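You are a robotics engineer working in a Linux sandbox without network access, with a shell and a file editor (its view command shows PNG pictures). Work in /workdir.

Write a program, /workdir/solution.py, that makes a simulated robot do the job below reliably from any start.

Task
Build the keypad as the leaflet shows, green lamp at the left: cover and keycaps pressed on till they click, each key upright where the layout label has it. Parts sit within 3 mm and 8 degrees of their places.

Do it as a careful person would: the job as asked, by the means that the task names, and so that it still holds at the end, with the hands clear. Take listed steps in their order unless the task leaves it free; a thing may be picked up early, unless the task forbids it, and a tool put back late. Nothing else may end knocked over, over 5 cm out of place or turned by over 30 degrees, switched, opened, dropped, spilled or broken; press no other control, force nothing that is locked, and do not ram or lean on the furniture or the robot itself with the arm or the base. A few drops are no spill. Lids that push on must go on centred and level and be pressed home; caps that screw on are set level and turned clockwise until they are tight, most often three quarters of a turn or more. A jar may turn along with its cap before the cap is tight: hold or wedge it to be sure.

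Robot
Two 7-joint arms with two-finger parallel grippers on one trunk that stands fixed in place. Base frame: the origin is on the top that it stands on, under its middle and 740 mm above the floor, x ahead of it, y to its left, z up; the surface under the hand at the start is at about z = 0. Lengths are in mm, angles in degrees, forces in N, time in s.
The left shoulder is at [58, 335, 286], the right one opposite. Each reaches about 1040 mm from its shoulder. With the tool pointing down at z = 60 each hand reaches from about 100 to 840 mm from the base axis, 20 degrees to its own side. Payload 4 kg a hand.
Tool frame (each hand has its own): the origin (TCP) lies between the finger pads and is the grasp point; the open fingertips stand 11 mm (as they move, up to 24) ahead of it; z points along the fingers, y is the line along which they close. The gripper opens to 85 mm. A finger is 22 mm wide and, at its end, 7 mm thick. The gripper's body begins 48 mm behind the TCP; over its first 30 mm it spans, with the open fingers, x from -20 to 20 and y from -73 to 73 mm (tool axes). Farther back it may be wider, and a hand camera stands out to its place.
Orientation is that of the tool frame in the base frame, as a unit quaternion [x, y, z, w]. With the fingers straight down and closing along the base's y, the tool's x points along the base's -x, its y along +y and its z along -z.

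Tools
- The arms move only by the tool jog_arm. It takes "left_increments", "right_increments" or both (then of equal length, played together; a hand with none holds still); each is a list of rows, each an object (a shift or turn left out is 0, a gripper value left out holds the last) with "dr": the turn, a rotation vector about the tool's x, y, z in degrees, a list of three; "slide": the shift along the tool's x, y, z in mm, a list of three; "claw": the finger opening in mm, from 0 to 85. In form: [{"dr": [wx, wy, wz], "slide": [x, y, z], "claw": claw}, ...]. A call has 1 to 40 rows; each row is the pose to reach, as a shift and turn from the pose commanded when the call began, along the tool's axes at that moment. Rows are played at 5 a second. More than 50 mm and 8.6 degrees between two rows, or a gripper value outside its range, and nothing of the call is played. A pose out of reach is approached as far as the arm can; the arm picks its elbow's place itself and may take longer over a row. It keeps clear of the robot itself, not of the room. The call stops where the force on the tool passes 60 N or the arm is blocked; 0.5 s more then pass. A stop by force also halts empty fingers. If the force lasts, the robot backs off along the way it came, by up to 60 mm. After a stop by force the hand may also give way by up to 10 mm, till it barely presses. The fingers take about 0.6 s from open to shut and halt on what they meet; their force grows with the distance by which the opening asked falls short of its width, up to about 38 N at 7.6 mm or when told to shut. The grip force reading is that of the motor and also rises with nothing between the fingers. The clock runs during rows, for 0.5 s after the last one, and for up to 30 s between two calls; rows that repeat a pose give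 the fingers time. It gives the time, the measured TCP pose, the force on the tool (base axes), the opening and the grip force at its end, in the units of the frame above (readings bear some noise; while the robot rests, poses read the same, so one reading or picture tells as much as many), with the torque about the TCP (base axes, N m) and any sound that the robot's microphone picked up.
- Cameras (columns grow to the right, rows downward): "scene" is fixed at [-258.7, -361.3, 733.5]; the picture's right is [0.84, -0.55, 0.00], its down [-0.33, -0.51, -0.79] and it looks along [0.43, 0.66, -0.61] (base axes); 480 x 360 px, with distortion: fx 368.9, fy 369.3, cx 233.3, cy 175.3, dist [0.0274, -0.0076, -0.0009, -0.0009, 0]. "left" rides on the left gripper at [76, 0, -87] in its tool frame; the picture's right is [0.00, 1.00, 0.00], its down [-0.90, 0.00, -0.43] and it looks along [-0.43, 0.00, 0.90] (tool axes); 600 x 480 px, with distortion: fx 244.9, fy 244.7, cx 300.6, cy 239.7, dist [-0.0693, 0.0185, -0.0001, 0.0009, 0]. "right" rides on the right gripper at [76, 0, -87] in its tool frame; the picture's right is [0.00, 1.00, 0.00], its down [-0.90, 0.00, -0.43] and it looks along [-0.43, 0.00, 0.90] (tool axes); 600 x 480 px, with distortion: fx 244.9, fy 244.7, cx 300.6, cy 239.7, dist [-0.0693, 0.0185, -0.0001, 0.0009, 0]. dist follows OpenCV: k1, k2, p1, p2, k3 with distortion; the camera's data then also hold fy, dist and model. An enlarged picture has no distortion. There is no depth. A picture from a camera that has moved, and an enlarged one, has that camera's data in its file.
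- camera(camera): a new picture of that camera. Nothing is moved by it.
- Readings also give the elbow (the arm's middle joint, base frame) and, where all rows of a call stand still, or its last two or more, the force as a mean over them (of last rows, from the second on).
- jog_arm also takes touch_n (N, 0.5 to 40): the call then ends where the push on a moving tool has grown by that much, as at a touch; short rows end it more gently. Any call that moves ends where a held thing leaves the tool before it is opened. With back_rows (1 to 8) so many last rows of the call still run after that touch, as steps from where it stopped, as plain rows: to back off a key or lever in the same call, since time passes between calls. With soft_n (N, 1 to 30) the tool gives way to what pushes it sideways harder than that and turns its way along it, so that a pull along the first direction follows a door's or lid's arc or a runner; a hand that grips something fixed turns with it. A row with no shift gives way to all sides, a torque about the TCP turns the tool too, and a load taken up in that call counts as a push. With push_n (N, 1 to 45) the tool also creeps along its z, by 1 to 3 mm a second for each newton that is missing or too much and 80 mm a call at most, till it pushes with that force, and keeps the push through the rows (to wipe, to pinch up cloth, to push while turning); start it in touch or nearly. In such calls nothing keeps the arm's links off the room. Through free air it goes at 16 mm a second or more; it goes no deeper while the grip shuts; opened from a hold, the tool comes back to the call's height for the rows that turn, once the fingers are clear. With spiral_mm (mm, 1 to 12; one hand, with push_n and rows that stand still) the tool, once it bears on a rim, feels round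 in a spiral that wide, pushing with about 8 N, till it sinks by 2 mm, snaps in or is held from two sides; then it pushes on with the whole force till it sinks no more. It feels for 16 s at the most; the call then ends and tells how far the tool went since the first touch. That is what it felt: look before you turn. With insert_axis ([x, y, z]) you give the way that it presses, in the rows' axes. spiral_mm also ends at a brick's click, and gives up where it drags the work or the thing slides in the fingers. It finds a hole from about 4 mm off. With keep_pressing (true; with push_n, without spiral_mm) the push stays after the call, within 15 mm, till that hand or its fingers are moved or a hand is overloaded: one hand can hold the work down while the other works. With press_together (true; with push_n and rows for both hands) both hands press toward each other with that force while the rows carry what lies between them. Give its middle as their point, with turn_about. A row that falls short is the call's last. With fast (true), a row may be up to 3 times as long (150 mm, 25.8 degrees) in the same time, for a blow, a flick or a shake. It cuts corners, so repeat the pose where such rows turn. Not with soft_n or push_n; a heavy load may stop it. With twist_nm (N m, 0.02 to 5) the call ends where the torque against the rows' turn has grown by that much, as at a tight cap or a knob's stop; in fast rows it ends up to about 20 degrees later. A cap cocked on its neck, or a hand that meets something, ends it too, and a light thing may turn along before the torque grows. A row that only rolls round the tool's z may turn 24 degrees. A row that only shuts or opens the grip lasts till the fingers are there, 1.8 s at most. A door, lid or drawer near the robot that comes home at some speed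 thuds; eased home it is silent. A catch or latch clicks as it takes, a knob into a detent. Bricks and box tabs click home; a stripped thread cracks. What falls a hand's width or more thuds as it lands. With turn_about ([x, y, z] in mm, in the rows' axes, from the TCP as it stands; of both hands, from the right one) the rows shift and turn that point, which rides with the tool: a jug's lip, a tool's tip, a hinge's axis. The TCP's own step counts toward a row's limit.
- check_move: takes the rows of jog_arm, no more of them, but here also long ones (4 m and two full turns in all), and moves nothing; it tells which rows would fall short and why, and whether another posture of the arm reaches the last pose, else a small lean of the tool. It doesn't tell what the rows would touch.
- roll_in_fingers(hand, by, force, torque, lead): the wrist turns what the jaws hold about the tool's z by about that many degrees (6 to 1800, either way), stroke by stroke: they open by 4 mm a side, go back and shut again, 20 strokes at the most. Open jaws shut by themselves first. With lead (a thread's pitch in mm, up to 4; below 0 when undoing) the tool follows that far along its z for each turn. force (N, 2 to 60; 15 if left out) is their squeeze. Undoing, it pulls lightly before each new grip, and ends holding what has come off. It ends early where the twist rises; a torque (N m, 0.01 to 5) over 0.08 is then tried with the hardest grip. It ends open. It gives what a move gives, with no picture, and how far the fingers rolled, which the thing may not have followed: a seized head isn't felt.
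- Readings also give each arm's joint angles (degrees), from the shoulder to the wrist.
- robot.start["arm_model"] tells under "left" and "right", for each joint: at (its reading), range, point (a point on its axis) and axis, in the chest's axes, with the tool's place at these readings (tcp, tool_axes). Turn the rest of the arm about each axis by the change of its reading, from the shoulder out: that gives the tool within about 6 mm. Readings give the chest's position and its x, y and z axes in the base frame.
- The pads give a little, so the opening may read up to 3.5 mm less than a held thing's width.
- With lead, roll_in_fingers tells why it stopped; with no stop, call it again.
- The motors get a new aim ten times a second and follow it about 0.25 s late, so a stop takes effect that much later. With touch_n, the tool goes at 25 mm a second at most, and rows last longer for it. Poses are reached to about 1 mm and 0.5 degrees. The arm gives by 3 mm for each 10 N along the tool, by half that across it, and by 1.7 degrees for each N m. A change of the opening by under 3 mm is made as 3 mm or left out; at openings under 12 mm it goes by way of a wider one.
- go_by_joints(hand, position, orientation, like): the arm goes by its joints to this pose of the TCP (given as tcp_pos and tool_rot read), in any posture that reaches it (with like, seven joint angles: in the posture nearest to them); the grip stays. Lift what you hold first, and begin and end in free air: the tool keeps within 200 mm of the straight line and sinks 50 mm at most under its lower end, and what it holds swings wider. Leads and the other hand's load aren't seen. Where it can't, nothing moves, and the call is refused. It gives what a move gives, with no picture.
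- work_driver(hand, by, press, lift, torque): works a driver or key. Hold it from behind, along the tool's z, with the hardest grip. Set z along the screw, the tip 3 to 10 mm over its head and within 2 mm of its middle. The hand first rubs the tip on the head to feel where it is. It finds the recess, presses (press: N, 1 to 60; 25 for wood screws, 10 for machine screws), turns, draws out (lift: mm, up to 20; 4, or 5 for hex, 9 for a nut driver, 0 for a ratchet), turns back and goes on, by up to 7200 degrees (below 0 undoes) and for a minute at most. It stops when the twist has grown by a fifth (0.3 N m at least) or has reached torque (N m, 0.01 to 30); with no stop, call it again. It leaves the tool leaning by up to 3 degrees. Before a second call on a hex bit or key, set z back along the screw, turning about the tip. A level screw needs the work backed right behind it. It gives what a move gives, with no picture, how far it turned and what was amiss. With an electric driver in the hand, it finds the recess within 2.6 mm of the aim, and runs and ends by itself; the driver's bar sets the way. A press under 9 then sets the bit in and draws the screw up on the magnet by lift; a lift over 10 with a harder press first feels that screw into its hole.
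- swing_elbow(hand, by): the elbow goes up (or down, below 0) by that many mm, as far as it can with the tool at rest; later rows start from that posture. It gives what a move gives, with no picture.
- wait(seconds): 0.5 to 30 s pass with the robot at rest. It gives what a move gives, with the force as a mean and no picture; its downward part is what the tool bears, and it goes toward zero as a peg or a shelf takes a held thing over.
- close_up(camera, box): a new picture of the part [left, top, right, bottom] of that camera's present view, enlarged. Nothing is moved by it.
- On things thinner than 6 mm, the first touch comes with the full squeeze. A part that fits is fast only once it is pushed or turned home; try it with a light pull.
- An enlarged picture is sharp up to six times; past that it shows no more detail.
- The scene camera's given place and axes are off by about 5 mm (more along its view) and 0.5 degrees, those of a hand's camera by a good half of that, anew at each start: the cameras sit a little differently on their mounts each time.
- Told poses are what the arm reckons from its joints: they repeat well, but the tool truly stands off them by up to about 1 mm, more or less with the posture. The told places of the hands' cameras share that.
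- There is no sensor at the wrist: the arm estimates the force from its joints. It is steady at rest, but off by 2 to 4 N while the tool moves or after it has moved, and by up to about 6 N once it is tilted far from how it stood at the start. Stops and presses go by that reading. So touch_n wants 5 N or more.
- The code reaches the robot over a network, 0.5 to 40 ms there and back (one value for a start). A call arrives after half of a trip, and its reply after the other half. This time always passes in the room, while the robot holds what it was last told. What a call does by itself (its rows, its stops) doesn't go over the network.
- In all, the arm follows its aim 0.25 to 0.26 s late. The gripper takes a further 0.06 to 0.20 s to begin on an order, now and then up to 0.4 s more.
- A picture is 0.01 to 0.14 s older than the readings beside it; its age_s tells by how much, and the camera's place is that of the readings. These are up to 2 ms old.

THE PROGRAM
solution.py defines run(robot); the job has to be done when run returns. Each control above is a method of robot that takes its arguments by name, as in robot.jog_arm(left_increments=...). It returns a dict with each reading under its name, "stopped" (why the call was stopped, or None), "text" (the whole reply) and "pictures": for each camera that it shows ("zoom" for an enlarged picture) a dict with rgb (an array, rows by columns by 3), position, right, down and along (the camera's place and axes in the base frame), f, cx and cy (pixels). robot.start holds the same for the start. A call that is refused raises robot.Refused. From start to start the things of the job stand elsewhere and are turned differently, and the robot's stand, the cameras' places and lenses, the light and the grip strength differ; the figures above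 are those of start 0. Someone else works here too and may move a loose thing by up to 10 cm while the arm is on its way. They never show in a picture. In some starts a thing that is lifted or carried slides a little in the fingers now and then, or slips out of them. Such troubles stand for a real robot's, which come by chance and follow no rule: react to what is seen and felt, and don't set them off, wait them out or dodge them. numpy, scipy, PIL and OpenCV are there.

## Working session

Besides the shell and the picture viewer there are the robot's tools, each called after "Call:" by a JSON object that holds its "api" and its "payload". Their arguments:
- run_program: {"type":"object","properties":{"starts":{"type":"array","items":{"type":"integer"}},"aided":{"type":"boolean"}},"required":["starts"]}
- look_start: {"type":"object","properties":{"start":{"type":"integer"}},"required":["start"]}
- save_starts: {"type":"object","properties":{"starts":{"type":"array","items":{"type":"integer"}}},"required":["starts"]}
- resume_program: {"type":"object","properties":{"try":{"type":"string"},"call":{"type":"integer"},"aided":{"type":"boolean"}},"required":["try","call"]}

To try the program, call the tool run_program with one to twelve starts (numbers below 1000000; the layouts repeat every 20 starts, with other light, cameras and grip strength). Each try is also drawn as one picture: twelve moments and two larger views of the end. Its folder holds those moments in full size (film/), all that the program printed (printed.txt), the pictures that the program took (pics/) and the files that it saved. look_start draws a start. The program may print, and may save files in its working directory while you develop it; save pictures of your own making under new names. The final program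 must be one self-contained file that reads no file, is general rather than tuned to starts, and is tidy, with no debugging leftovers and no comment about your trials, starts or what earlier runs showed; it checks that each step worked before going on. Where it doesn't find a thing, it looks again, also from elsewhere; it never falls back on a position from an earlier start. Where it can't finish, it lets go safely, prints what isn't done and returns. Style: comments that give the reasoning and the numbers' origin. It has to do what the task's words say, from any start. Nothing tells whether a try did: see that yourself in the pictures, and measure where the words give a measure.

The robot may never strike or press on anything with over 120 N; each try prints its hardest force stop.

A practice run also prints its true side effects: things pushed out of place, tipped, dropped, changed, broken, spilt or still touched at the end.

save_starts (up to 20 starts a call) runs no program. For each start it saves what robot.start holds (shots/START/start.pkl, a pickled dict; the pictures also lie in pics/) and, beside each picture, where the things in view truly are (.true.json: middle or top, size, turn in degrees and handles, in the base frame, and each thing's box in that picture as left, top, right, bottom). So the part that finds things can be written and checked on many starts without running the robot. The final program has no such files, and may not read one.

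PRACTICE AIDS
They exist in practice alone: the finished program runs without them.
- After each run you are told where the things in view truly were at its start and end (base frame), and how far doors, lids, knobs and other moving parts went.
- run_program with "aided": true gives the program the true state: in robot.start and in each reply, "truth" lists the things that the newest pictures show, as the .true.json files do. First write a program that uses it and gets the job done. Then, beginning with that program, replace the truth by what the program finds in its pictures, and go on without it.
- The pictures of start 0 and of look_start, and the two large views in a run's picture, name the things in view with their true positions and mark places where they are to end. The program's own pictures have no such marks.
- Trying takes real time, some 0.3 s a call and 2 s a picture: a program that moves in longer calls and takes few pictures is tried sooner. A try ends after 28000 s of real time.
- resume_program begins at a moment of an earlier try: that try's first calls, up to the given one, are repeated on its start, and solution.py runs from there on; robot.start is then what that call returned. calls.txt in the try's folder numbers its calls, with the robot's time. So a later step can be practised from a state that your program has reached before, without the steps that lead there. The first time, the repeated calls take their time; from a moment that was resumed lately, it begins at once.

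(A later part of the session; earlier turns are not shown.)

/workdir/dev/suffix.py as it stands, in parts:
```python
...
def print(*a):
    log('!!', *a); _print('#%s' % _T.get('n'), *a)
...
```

Call:
{"api": "run_program", "payload": {"starts": [165,167,174,176,180,181,182,183,186,188,189,191]}}

```text
start 165: the program ran to its end; ended at 739 s after 491 calls; force stops 0; side effects: none; picture: runs/081_start165/film.png
truly, at the start (base frame, mm): keypad circuit sheet middle [430.0, 280.0, 28.0], turned -89.0 degrees; rubber dome sheet middle [350.0, 285.0, 31.0], turned -89.0 degrees; keypad cover middle [429.0, -9.0, 8.0], turned -92.0 degrees; keycap middle [217.0, -379.0, 12.0], turned -102.0 degrees; keycap middle [170.0, -371.0, 12.0], turned -97.0 degrees; keycap middle [267.0, -388.0, 12.0], turned -99.0 degrees; keycap middle [190.0, -269.0, 12.0], turned -105.0 degrees; keycap middle [314.0, -400.0, 12.0], turned -99.0 degrees; keycap middle [286.0, -292.0, 12.0], turned -96.0 degrees; keycap middle [275.0, -341.0, 12.0], turned -99.0 degrees; keycap middle [180.0, -318.0, 12.0], turned -102.0 degrees; keycap middle [248.0, -230.0, 12.0], turned -97.0 degrees; keycap middle [345.0, -251.0, 12.0], turned -99.0 degrees; keycap middle [230.0, -330.0, 12.0], turned -105.0 degrees; keycap middle [201.0, -221.0, 12.0], turned -101.0 degrees; keycap middle [335.0, -300.0, 12.0], turned -108.0 degrees
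truly, at the end (base frame, mm): keypad back plate middle [326.0, -18.0, 19.0], turned -90.0 degrees; keypad cover middle [326.0, -12.0, 28.0], turned -90.0 degrees; keycap middle [339.0, 83.0, 38.0], turned -90.0 degrees; keycap middle [339.0, 56.0, 38.0], turned -90.0 degrees; keycap middle [339.0, 29.0, 38.0], turned -91.0 degrees; keycap middle [339.0, 2.0, 38.0], turned -90.0 degrees; keycap middle [339.0, -25.0, 38.0], turned -91.0 degrees; keycap middle [339.0, -52.0, 38.0], turned -90.0 degrees; keycap middle [339.0, -79.0, 38.0], turned -90.0 degrees; keycap middle [339.0, -106.0, 38.0], turned -89.0 degrees; keycap middle [312.0, 83.0, 38.0], turned -90.0 degrees; keycap middle [312.0, 56.0, 38.0], turned -91.0 degrees; keycap middle [312.0, 29.0, 38.0], turned -88.0 degrees; keycap middle [312.0, 2.0, 38.0], turned -89.0 degrees; keycap middle [312.0, -25.0, 38.0], turned -90.0 degrees; keycap middle [312.0, -52.0, 38.0], turned -89.0 degrees
laying the dome sheet: stopped in row 4 (left hand): the held thing left the tool; the commanded pose is now the measured one; trying again
The keypad is built.

start 167: the program ran to its end; ended at 719 s after 474 calls; force stops 0; side effects: none; picture: runs/081_start167/film.png
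truly, at the start (base frame, mm): keypad back plate middle [56.0, 166.0, 7.0], turned -164.0 degrees; keypad circuit sheet middle [382.0, 230.0, 28.0], turned -91.0 degrees; rubber dome sheet middle [300.0, 234.0, 31.0], turned -89.0 degrees; keypad cover middle [391.0, -66.0, 8.0], turned -90.0 degrees; keycap middle [221.0, -420.0, 12.0], turned -90.0 degrees; keycap middle [174.0, -422.0, 12.0], turned -84.0 degrees; keycap middle [272.0, -418.0, 12.0], turned -87.0 degrees; keycap middle [171.0, -318.0, 12.0], turned -92.0 degrees; keycap middle [321.0, -420.0, 12.0], turned -87.0 degrees; keycap middle [270.0, -320.0, 12.0], turned -84.0 degrees; keycap middle [270.0, -370.0, 12.0], turned -86.0 degrees; keycap middle [172.0, -368.0, 12.0], turned -90.0 degrees; keycap middle [220.0, -268.0, 12.0], turned -85.0 degrees; keycap middle [319.0, -267.0, 12.0], turned -86.0 degrees; keycap middle [223.0, -369.0, 12.0], turned -93.0 degrees; keycap middle [172.0, -270.0, 12.0], turned -89.0 degrees
truly, at the end (base frame, mm): keypad back plate middle [274.0, -68.0, 19.0], turned -90.0 degrees; keypad circuit sheet middle [274.0, -61.0, 20.0], turned -90.0 degrees; rubber dome sheet middle [275.0, -62.0, 24.0], turned -90.0 degrees; keypad cover middle [274.0, -62.0, 28.0], turned -90.0 degrees; keycap middle [288.0, 33.0, 38.0], turned -89.0 degrees; keycap middle [288.0, 6.0, 38.0], turned -90.0 degrees; keycap middle [288.0, -21.0, 38.0], turned -91.0 degrees; keycap middle [288.0, -48.0, 38.0], turned -89.0 degrees; keycap middle [288.0, -75.0, 38.0], turned -91.0 degrees; keycap middle [288.0, -102.0, 38.0], turned -90.0 degrees; keycap middle [288.0, -129.0, 38.0], turned -89.0 degrees; keycap middle [288.0, -156.0, 38.0], turned -87.0 degrees; keycap middle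 [261.0, 33.0, 38.0], turned -92.0 degrees; keycap middle [261.0, 6.0, 38.0], turned -90.0 degrees; keycap middle [261.0, -21.0, 38.0], turned -91.0 degrees; keycap middle [261.0, -48.0, 38.0], turned -87.0 degrees
The keypad is built.

start 174: the program ran to its end; ended at 697 s after 456 calls; force stops 0; side effects: none; picture: runs/081_start174/film.png
truly, at the start (base frame, mm): keypad back plate middle [116.0, 573.0, 7.0], turned -133.0 degrees; keypad circuit sheet middle [382.0, 530.0, 28.0], turned -91.0 degrees; rubber dome sheet middle [300.0, 534.0, 31.0], turned -89.0 degrees; keypad cover middle [386.0, 321.0, 8.0], turned -109.0 degrees; keycap middle [152.0, -121.0, 12.0], turned -93.0 degrees; keycap middle [105.0, -120.0, 12.0], turned -88.0 degrees; keycap middle [203.0, -122.0, 12.0], turned -90.0 degrees; keycap middle [108.0, -17.0, 12.0], turned -96.0 degrees; keycap middle [252.0, -126.0, 12.0], turned -90.0 degrees; keycap middle [206.0, -24.0, 12.0], turned -87.0 degrees; keycap middle [204.0, -74.0, 12.0], turned -89.0 degrees; keycap middle [106.0, -66.0, 12.0], turned -93.0 degrees; keycap middle [159.0, 31.0, 12.0], turned -88.0 degrees; keycap middle [258.0, 26.0, 12.0], turned -90.0 degrees; keycap middle [157.0, -70.0, 12.0], turned -96.0 degrees; keycap middle [111.0, 32.0, 12.0], turned -92.0 degrees
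truly, at the end (base frame, mm): keypad back plate middle [275.0, 232.0, 19.0], turned -90.0 degrees; keypad cover middle [275.0, 238.0, 28.0], turned -90.0 degrees; keycap middle [288.0, 332.0, 38.0], turned -90.0 degrees; keycap middle [288.0, 305.0, 38.0], turned -93.0 degrees; keycap middle [288.0, 278.0, 38.0], turned -91.0 degrees; keycap middle [288.0, 251.0, 38.0], turned -88.0 degrees; keycap middle [288.0, 224.0, 38.0], turned -92.0 degrees; keycap middle [288.0, 197.0, 38.0], turned -90.0 degrees; keycap middle [288.0, 170.0, 38.0], turned -90.0 degrees; keycap middle [288.0, 143.0, 38.0], turned -90.0 degrees; keycap middle [261.0, 332.0, 38.0], turned -90.0 degrees; keycap middle [261.0, 305.0, 38.0], turned -88.0 degrees; keycap middle [261.0, 278.0, 38.0], turned -88.0 degrees; keycap middle [261.0, 251.0, 38.0], turned -89.0 degrees; keycap middle [261.0, 224.0, 38.0], turned -90.0 degrees; keycap middle [261.0, 197.0, 38.0], turned -92.0 degrees
laying the back plate: stopped in row 6 (left hand): the held thing left the tool; the commanded pose is now the measured one; trying again
key 8 of the far row: the keycap is not seen where it was; trying again
The keypad is built.

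start 176: the program ran to its end; ended at 750 s after 493 calls; force stops 0; side effects: none; picture: runs/081_start176/film.png
truly, at the start (base frame, mm): keypad circuit sheet middle [432.0, 80.0, 28.0], turned -91.0 degrees; rubber dome sheet middle [350.0, 84.0, 31.0], turned -89.0 degrees; keypad cover middle [439.0, -219.0, 8.0], turned -87.0 degrees; keycap middle [219.0, -571.0, 12.0], turned -103.0 degrees; keycap middle [172.0, -562.0, 12.0], turned -97.0 degrees; keycap middle [269.0, -581.0, 12.0], turned -100.0 degrees; keycap middle [192.0, -461.0, 12.0], turned -105.0 degrees; keycap middle [315.0, -593.0, 12.0], turned -100.0 degrees; keycap middle [288.0, -485.0, 12.0], turned -97.0 degrees; keycap middle [277.0, -533.0, 12.0], turned -99.0 degrees; keycap middle [182.0, -509.0, 12.0], turned -103.0 degrees; keycap middle [251.0, -423.0, 12.0], turned -98.0 degrees; keycap middle [348.0, -444.0, 12.0], turned -99.0 degrees; keycap middle [231.0, -522.0, 12.0], turned -106.0 degrees; keycap middle [204.0, -413.0, 12.0], turned -102.0 degrees; keycap middle [337.0, -494.0, 12.0], turned -109.0 degrees
truly, at the end (base frame, mm): keypad back plate middle [325.0, -218.0, 19.0], turned -90.0 degrees; keypad circuit sheet middle [324.0, -212.0, 20.0], turned -90.0 degrees; rubber dome sheet middle [326.0, -212.0, 24.0], turned -90.0 degrees; keypad cover middle [325.0, -212.0, 28.0], turned -90.0 degrees; keycap middle [339.0, -118.0, 38.0], turned -91.0 degrees; keycap middle [339.0, -145.0, 38.0], turned -90.0 degrees; keycap middle [339.0, -172.0, 38.0], turned -93.0 degrees; keycap middle [338.0, -199.0, 38.0], turned -92.0 degrees; keycap middle [338.0, -226.0, 38.0], turned -91.0 degrees; keycap middle [338.0, -253.0, 38.0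], turned -93.0 degrees; keycap middle [338.0, -280.0, 38.0], turned -93.0 degrees; keycap middle [338.0, -307.0, 38.0], turned -91.0 degrees; keycap middle [312.0, -118.0, 38.0], turned -88.0 degrees; keycap middle [312.0, -145.0, 38.0], turned -92.0 degrees; keycap middle [312.0, -172.0, 38.0], turned -90.0 degrees; keycap middle [311.0, -199.0, 38.0], turned -90.0 degrees
key 5 of the far row: the keycap is not seen where it was; trying again
The keypad is built.

start 180: the program ran to its end; ended at 728 s after 463 calls; force stops 0; side effects: none; picture: runs/081_start180/film.png
truly, at the start (base frame, mm): keypad back plate middle [38.0, 636.0, 7.0], turned 105.0 degrees; keypad circuit sheet middle [382.0, 630.0, 28.0], turned -91.0 degrees; rubber dome sheet middle [300.0, 634.0, 31.0], turned -89.0 degrees; keypad cover middle [384.0, 339.0, 8.0], turned -89.0 degrees; keycap middle [263.0, -65.0, 12.0], turned -99.0 degrees; keycap middle [216.0, -59.0, 12.0], turned -93.0 degrees; keycap middle [314.0, -71.0, 12.0], turned -96.0 degrees; keycap middle [229.0, 44.0, 12.0], turned -101.0 degrees; keycap middle [361.0, -80.0, 12.0], turned -96.0 degrees; keycap middle [326.0, 26.0, 12.0], turned -93.0 degrees; keycap middle [319.0, -23.0, 12.0], turned -95.0 degrees; keycap middle [222.0, -6.0, 12.0], turned -99.0 degrees; keycap middle [285.0, 86.0, 12.0], turned -94.0 degrees; keycap middle [383.0, 71.0, 12.0], turned -95.0 degrees; keycap middle [272.0, -15.0, 12.0], turned -102.0 degrees; keycap middle [237.0, 92.0, 12.0], turned -98.0 degrees
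truly, at the end (base frame, mm): keypad back plate middle [276.0, 332.0, 19.0], turned -90.0 degrees; keypad cover middle [276.0, 338.0, 28.0], turned -90.0 degrees; keycap middle [290.0, 432.0, 38.0], turned -93.0 degrees; keycap middle [290.0, 405.0, 38.0], turned -89.0 degrees; keycap middle [289.0, 378.0, 38.0], turned -90.0 degrees; keycap middle [289.0, 351.0, 38.0], turned -90.0 degrees; keycap middle [289.0, 324.0, 38.0], turned -90.0 degrees; keycap middle [289.0, 297.0, 38.0], turned -91.0 degrees; keycap middle [289.0, 270.0, 38.0], turned -91.0 degrees; keycap middle [288.0, 243.0, 38.0], turned -90.0 degrees; keycap middle [263.0, 433.0, 38.0], turned -92.0 degrees; keycap middle [263.0, 406.0, 38.0], turned -90.0 degrees; keycap middle [262.0, 379.0, 38.0], turned -91.0 degrees; keycap middle [262.0, 352.0, 38.0], turned -90.0 degrees; keycap middle [262.0, 325.0, 38.0], turned -90.0 degrees; keycap middle [262.0, 298.0, 38.0], turned -93.0 degrees
key 8 of the far row: the keycap is not seen where it was; trying again
The keypad is built.

start 181: the program ran to its end; ended at 689 s after 457 calls; force stops 0; side effects: none; picture: runs/081_start181/film.png
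truly, at the start (base frame, mm): keypad back plate middle [131.0, 572.0, 7.0], turned -147.0 degrees; keypad circuit sheet middle [432.0, 530.0, 28.0], turned -91.0 degrees; rubber dome sheet middle [350.0, 535.0, 31.0], turned -89.0 degrees; keypad cover middle [422.0, 268.0, 8.0], turned -93.0 degrees; keycap middle [300.0, -139.0, 12.0], turned -85.0 degrees; keycap middle [253.0, -145.0, 12.0], turned -80.0 degrees; keycap middle [350.0, -133.0, 12.0], turned -82.0 degrees; keycap middle [241.0, -42.0, 12.0], turned -88.0 degrees; keycap middle [398.0, -130.0, 12.0], turned -82.0 degrees; keycap middle [339.0, -36.0, 12.0], turned -79.0 degrees; keycap middle [344.0, -86.0, 12.0], turned -81.0 degrees; keycap middle [246.0, -92.0, 12.0], turned -85.0 degrees; keycap middle [285.0, 12.0, 12.0], turned -80.0 degrees; keycap middle [384.0, 21.0, 12.0], turned -82.0 degrees; keycap middle [297.0, -89.0, 12.0], turned -88.0 degrees; keycap middle [237.0, 7.0, 12.0], turned -84.0 degrees
truly, at the end (base frame, mm): keypad back plate middle [325.0, 232.0, 19.0], turned -90.0 degrees; keypad cover middle [324.0, 238.0, 28.0], turned -90.0 degrees; keycap middle [338.0, 332.0, 38.0], turned -90.0 degrees; keycap middle [338.0, 305.0, 38.0], turned -93.0 degrees; keycap middle [338.0, 278.0, 38.0], turned -91.0 degrees; keycap middle [338.0, 251.0, 38.0], turned -90.0 degrees; keycap middle [338.0, 224.0, 38.0], turned -90.0 degrees; keycap middle [337.0, 197.0, 38.0], turned -90.0 degrees; keycap middle [337.0, 170.0, 38.0], turned -93.0 degrees; keycap middle [337.0, 143.0, 38.0], turned -91.0 degrees; keycap middle [311.0, 332.0, 38.0], turned -89.0 degrees; keycap middle [311.0, 305.0, 38.0], turned -90.0 degrees; keycap middle [311.0, 278.0, 38.0], turned -91.0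 degrees; keycap middle [311.0, 251.0, 38.0], turned -90.0 degrees; keycap middle [311.0, 224.0, 38.0], turned -91.0 degrees; keycap middle [310.0, 197.0, 38.0], turned -90.0 degrees
The keypad is built.

start 182: the program ran to its end; ended at 679 s after 449 calls; force stops 0; side effects: none; picture: runs/081_start182/film.png
truly, at the start (base frame, mm): keypad back plate middle [223.0, 569.0, 7.0], turned 58.0 degrees; keypad circuit sheet middle [432.0, 480.0, 28.0], turned -91.0 degrees; rubber dome sheet middle [350.0, 485.0, 31.0], turned -89.0 degrees; keypad cover middle [431.0, 154.0, 8.0], turned -97.0 degrees; keycap middle [187.0, -186.0, 12.0], turned -97.0 degrees; keycap middle [140.0, -182.0, 12.0], turned -91.0 degrees; keycap middle [238.0, -190.0, 12.0], turned -94.0 degrees; keycap middle [150.0, -79.0, 12.0], turned -99.0 degrees; keycap middle [286.0, -197.0, 12.0], turned -94.0 degrees; keycap middle [248.0, -93.0, 12.0], turned -91.0 degrees; keycap middle [241.0, -142.0, 12.0], turned -93.0 degrees; keycap middle [144.0, -128.0, 12.0], turned -97.0 degrees; keycap middle [204.0, -35.0, 12.0], turned -92.0 degrees; keycap middle [302.0, -46.0, 12.0], turned -93.0 degrees; keycap middle [195.0, -136.0, 12.0], turned -100.0 degrees; keycap middle [156.0, -30.0, 12.0], turned -96.0 degrees
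truly, at the end (base frame, mm): keypad back plate middle [325.0, 182.0, 19.0], turned -90.0 degrees; keypad cover middle [325.0, 188.0, 28.0], turned -90.0 degrees; keycap middle [339.0, 282.0, 38.0], turned -90.0 degrees; keycap middle [339.0, 255.0, 38.0], turned -90.0 degrees; keycap middle [339.0, 228.0, 38.0], turned -88.0 degrees; keycap middle [339.0, 201.0, 38.0], turned -90.0 degrees; keycap middle [339.0, 174.0, 38.0], turned -90.0 degrees; keycap middle [339.0, 147.0, 38.0], turned -90.0 degrees; keycap middle [339.0, 120.0, 38.0], turned -90.0 degrees; keycap middle [339.0, 93.0, 38.0], turned -89.0 degrees; keycap middle [312.0, 282.0, 38.0], turned -90.0 degrees; keycap middle [312.0, 255.0, 38.0], turned -90.0 degrees; keycap middle [312.0, 228.0, 38.0], turned -89.0 degrees; keycap middle [312.0, 201.0, 38.0], turned -90.0 degrees; keycap middle [312.0, 174.0, 38.0], turned -90.0 degrees; keycap middle [312.0, 147.0, 38.0], turned -90.0 degrees
The keypad is built.

start 183: the program ran to its end; ended at 687 s after 450 calls; force stops 0; side effects: none; picture: runs/081_start183/film.png
truly, at the start (base frame, mm): keypad back plate middle [173.0, 596.0, 7.0], turned -65.0 degrees; keypad circuit sheet middle [437.0, 583.0, 28.0], turned -94.0 degrees; rubber dome sheet middle [350.0, 584.0, 31.0], turned -89.0 degrees; keypad cover middle [438.0, 273.0, 8.0], turned -93.0 degrees; keycap middle [285.0, -82.0, 12.0], turned -83.0 degrees; keycap middle [238.0, -90.0, 12.0], turned -77.0 degrees; keycap middle [335.0, -74.0, 12.0], turned -80.0 degrees; keycap middle [222.0, 12.0, 12.0], turned -85.0 degrees; keycap middle [383.0, -69.0, 12.0], turned -79.0 degrees; keycap middle [321.0, 23.0, 12.0], turned -76.0 degrees; keycap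 middle [327.0, -27.0, 12.0], turned -79.0 degrees; keycap middle [229.0, -37.0, 12.0], turned -83.0 degrees; keycap middle [264.0, 68.0, 12.0], turned -78.0 degrees; keycap middle [362.0, 82.0, 12.0], turned -79.0 degrees; keycap middle [280.0, -32.0, 12.0], turned -86.0 degrees; keycap middle [216.0, 61.0, 12.0], turned -82.0 degrees
truly, at the end (base frame, mm): keypad back plate middle [326.0, 282.0, 19.0], turned -90.0 degrees; keypad cover middle [326.0, 288.0, 28.0], turned -90.0 degrees; keycap middle [339.0, 382.0, 38.0], turned -90.0 degrees; keycap middle [339.0, 355.0, 38.0], turned -92.0 degrees; keycap middle [339.0, 328.0, 38.0], turned -90.0 degrees; keycap middle [339.0, 301.0, 38.0], turned -91.0 degrees; keycap middle [339.0, 274.0, 38.0], turned -92.0 degrees; keycap middle [339.0, 247.0, 38.0], turned -90.0 degrees; keycap middle [339.0, 220.0, 38.0], turned -91.0 degrees; keycap middle [339.0, 193.0, 38.0], turned -90.0 degrees; keycap middle [312.0, 382.0, 38.0], turned -90.0 degrees; keycap middle [312.0, 355.0, 38.0], turned -88.0 degrees; keycap middle [312.0, 328.0, 38.0], turned -91.0 degrees; keycap middle [312.0, 301.0, 38.0], turned -90.0 degrees; keycap middle [312.0, 274.0, 38.0], turned -90.0 degrees; keycap middle [312.0, 247.0, 38.0], turned -90.0 degrees
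The keypad is built.

start 186: the program ran to its end; ended at 671 s after 441 calls; force stops 0; side effects: none; picture: runs/081_start186/film.png
truly, at the start (base frame, mm): keypad back plate middle [148.0, 652.0, 7.0], turned 175.0 degrees; keypad circuit sheet middle [432.0, 680.0, 28.0], turned -91.0 degrees; rubber dome sheet middle [350.0, 684.0, 31.0], turned -89.0 degrees; keypad cover middle [425.0, 340.0, 8.0], turned -93.0 degrees; keycap middle [202.0, -15.0, 12.0], turned -89.0 degrees; keycap middle [155.0, -18.0, 12.0], turned -83.0 degrees; keycap middle [253.0, -13.0, 12.0], turned -86.0 degrees; keycap middle [150.0, 86.0, 12.0], turned -91.0 degrees; keycap middle [301.0, -13.0, 12.0], turned -86.0 degrees; keycap middle [249.0, 85.0, 12.0], turned -83.0 degrees; keycap middle [250.0, 35.0, 12.0], turned -85.0 degrees; keycap middle [152.0, 36.0, 12.0], turned -89.0 degrees; keycap middle [198.0, 137.0, 12.0], turned -84.0 degrees; keycap middle [297.0, 139.0, 12.0], turned -85.0 degrees; keycap middle [203.0, 36.0, 12.0], turned -92.0 degrees; keycap middle [150.0, 135.0, 12.0], turned -88.0 degrees
truly, at the end (base frame, mm): keypad back plate middle [325.0, 382.0, 19.0], turned -90.0 degrees; keypad cover middle [325.0, 388.0, 28.0], turned -90.0 degrees; keycap middle [339.0, 482.0, 38.0], turned -90.0 degrees; keycap middle [339.0, 455.0, 38.0], turned -91.0 degrees; keycap middle [338.0, 428.0, 38.0], turned -90.0 degrees; keycap middle [338.0, 401.0, 38.0], turned -91.0 degrees; keycap middle [338.0, 374.0, 38.0], turned -90.0 degrees; keycap middle [338.0, 347.0, 38.0], turned -90.0 degrees; keycap middle [338.0, 320.0, 38.0], turned -90.0 degrees; keycap middle [338.0, 293.0, 38.0], turned -90.0 degrees; keycap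 middle [312.0, 483.0, 38.0], turned -90.0 degrees; keycap middle [312.0, 456.0, 38.0], turned -90.0 degrees; keycap middle [311.0, 429.0, 38.0], turned -90.0 degrees; keycap middle [311.0, 402.0, 38.0], turned -90.0 degrees; keycap middle [311.0, 375.0, 38.0], turned -88.0 degrees; keycap middle [311.0, 348.0, 38.0], turned -90.0 degrees
The keypad is built.

start 188: the program ran to its end; ended at 888 s after 569 calls; force stops 0; side effects: none; picture: runs/081_start188/film.png
truly, at the start (base frame, mm): keypad back plate middle [11.0, 683.0, 7.0], turned 68.0 degrees; keypad circuit sheet middle [382.0, 830.0, 28.0], turned -91.0 degrees; rubber dome sheet middle [300.0, 834.0, 31.0], turned -89.0 degrees; keypad cover middle [386.0, 538.0, 8.0], turned -86.0 degrees; keycap middle [238.0, 144.0, 12.0], turned -99.0 degrees; keycap middle [191.0, 150.0, 12.0], turned -93.0 degrees; keycap middle [289.0, 138.0, 12.0], turned -96.0 degrees; keycap middle [204.0, 253.0, 12.0], turned -101.0 degrees; keycap middle [336.0, 130.0, 12.0], turned -96.0 degrees; keycap middle [302.0, 236.0, 12.0], turned -93.0 degrees; keycap middle [294.0, 186.0, 12.0], turned -95.0 degrees; keycap middle [197.0, 203.0, 12.0], turned -99.0 degrees; keycap middle [260.0, 295.0, 12.0], turned -94.0 degrees; keycap middle [358.0, 280.0, 12.0], turned -95.0 degrees; keycap middle [248.0, 194.0, 12.0], turned -102.0 degrees; keycap middle [212.0, 301.0, 12.0], turned -98.0 degrees
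truly, at the end (base frame, mm): keypad back plate middle [275.0, 532.0, 19.0], turned -90.0 degrees; keypad cover middle [275.0, 538.0, 28.0], turned -90.0 degrees; keycap middle [289.0, 632.0, 38.0], turned -90.0 degrees; keycap middle [289.0, 605.0, 38.0], turned -90.0 degrees; keycap middle [289.0, 578.0, 38.0], turned -90.0 degrees; keycap middle [289.0, 551.0, 38.0], turned -91.0 degrees; keycap middle [289.0, 524.0, 38.0], turned -89.0 degrees; keycap middle [289.0, 497.0, 38.0], turned -90.0 degrees; keycap middle [289.0, 470.0, 38.0], turned -90.0 degrees; keycap middle [289.0, 443.0, 38.0], turned -90.0 degrees; keycap middle [262.0, 632.0, 38.0], turned -90.0 degrees; keycap middle [262.0, 605.0, 38.0], turned -90.0 degrees; keycap middle [262.0, 578.0, 38.0], turned -90.0 degrees; keycap middle [262.0, 551.0, 38.0], turned -90.0 degrees; keycap middle [262.0, 524.0, 38.0], turned -90.0 degrees; keycap middle [262.0, 497.0, 38.0], turned -90.0 degrees
laying the back plate: the back plate is no longer where it was; trying again
laying the back plate: stopped in row 4 (left hand): the held thing left the tool; the commanded pose is now the measured one; trying again
laying the back plate: the back plate is not seen in the fingers; trying again
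laying the back plate: the back plate is not seen in the fingers; trying again
laying the back plate: stopped in row 5 (left hand): the held thing left the tool; the commanded pose is now the measured one; trying again
The keypad is built.

start 189: the program ran to its end; ended at 685 s after 459 calls; force stops 0; side effects: none; picture: runs/081_start189/film.png
truly, at the start (base frame, mm): keypad back plate middle [39.0, 657.0, 7.0], turned 96.0 degrees; keypad circuit sheet middle [379.0, 835.0, 28.0], turned -90.0 degrees; rubber dome sheet middle [300.0, 834.0, 31.0], turned -89.0 degrees; keypad cover middle [387.0, 543.0, 8.0], turned -81.0 degrees; keycap middle [247.0, 180.0, 12.0], turned -93.0 degrees; keycap middle [200.0, 180.0, 12.0], turned -88.0 degrees; keycap middle [298.0, 179.0, 12.0], turned -90.0 degrees; keycap middle [203.0, 284.0, 12.0], turned -96.0 degrees; keycap middle [347.0, 175.0, 12.0], turned -90.0 degrees; keycap middle [301.0, 277.0, 12.0], turned -87.0 degrees; keycap middle [299.0, 227.0, 12.0], turned -89.0 degrees; keycap middle [201.0, 234.0, 12.0], turned -93.0 degrees; keycap middle [254.0, 331.0, 12.0], turned -88.0 degrees; keycap middle [353.0, 327.0, 12.0], turned -90.0 degrees; keycap middle [252.0, 230.0, 12.0], turned -96.0 degrees; keycap middle [206.0, 333.0, 12.0], turned -92.0 degrees
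truly, at the end (base frame, mm): keypad back plate middle [276.0, 532.0, 19.0], turned -90.0 degrees; keypad cover middle [276.0, 538.0, 28.0], turned -90.0 degrees; keycap middle [289.0, 633.0, 38.0], turned -90.0 degrees; keycap middle [289.0, 606.0, 38.0], turned -90.0 degrees; keycap middle [289.0, 579.0, 38.0], turned -88.0 degrees; keycap middle [289.0, 552.0, 38.0], turned -91.0 degrees; keycap middle [289.0, 525.0, 38.0], turned -91.0 degrees; keycap middle [289.0, 498.0, 38.0], turned -90.0 degrees; keycap middle [290.0, 471.0, 38.0], turned -89.0 degrees; keycap middle [290.0, 444.0, 38.0], turned -89.0 degrees; keycap middle [262.0, 632.0, 38.0], turned -88.0 degrees; keycap middle [262.0, 605.0, 38.0], turned -87.0 degrees; keycap middle [262.0, 578.0, 38.0], turned -91.0 degrees; keycap middle [262.0, 551.0, 38.0], turned -88.0 degrees; keycap middle [262.0, 524.0, 38.0], turned -90.0 degrees; keycap middle [262.0, 497.0, 38.0], turned -88.0 degrees
The keypad is built.

start 191: the program ran to its end; ended at 681 s after 451 calls; force stops 0; side effects: none; picture: runs/081_start191/film.png
truly, at the start (base frame, mm): keypad back plate middle [143.0, 724.0, 7.0], turned -89.0 degrees; keypad circuit sheet middle [432.0, 630.0, 28.0], turned -91.0 degrees; rubber dome sheet middle [350.0, 634.0, 31.0], turned -89.0 degrees; keypad cover middle [442.0, 340.0, 8.0], turned -96.0 degrees; keycap middle [303.0, -54.0, 12.0], turned -71.0 degrees; keycap middle [259.0, -71.0, 12.0], turned -66.0 degrees; keycap middle [351.0, -36.0, 12.0], turned -68.0 degrees; keycap middle [223.0, 26.0, 12.0], turned -74.0 degrees; keycap middle [397.0, -21.0, 12.0], turned -68.0 degrees; keycap middle [317.0, 56.0, 12.0], turned -65.0 degrees; keycap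 middle [333.0, 9.0, 12.0], turned -67.0 degrees; keycap middle [239.0, -21.0, 12.0], turned -71.0 degrees; keycap middle [252.0, 89.0, 12.0], turned -66.0 degrees; keycap middle [346.0, 122.0, 12.0], turned -68.0 degrees; keycap middle [288.0, -5.0, 12.0], turned -74.0 degrees; keycap middle [207.0, 73.0, 12.0], turned -70.0 degrees
truly, at the end (base frame, mm): keypad back plate middle [325.0, 332.0, 19.0], turned -90.0 degrees; keypad cover middle [325.0, 338.0, 28.0], turned -90.0 degrees; keycap middle [339.0, 432.0, 38.0], turned -91.0 degrees; keycap middle [338.0, 405.0, 38.0], turned -91.0 degrees; keycap middle [338.0, 378.0, 38.0], turned -90.0 degrees; keycap middle [338.0, 351.0, 38.0], turned -90.0 degrees; keycap middle [338.0, 324.0, 38.0], turned -90.0 degrees; keycap middle [338.0, 297.0, 38.0], turned -90.0 degrees; keycap middle [338.0, 270.0, 38.0], turned -90.0 degrees; keycap middle [338.0, 243.0, 38.0], turned -90.0 degrees; keycap middle [312.0, 432.0, 38.0], turned -91.0 degrees; keycap middle [311.0, 405.0, 38.0], turned -89.0 degrees; keycap middle [311.0, 378.0, 38.0], turned -91.0 degrees; keycap middle [311.0, 351.0, 38.0], turned -89.0 degrees; keycap middle [311.0, 324.0, 38.0], turned -94.0 degrees; keycap middle [311.0, 297.0, 38.0], turned -91.0 degrees
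The keypad is built.
```

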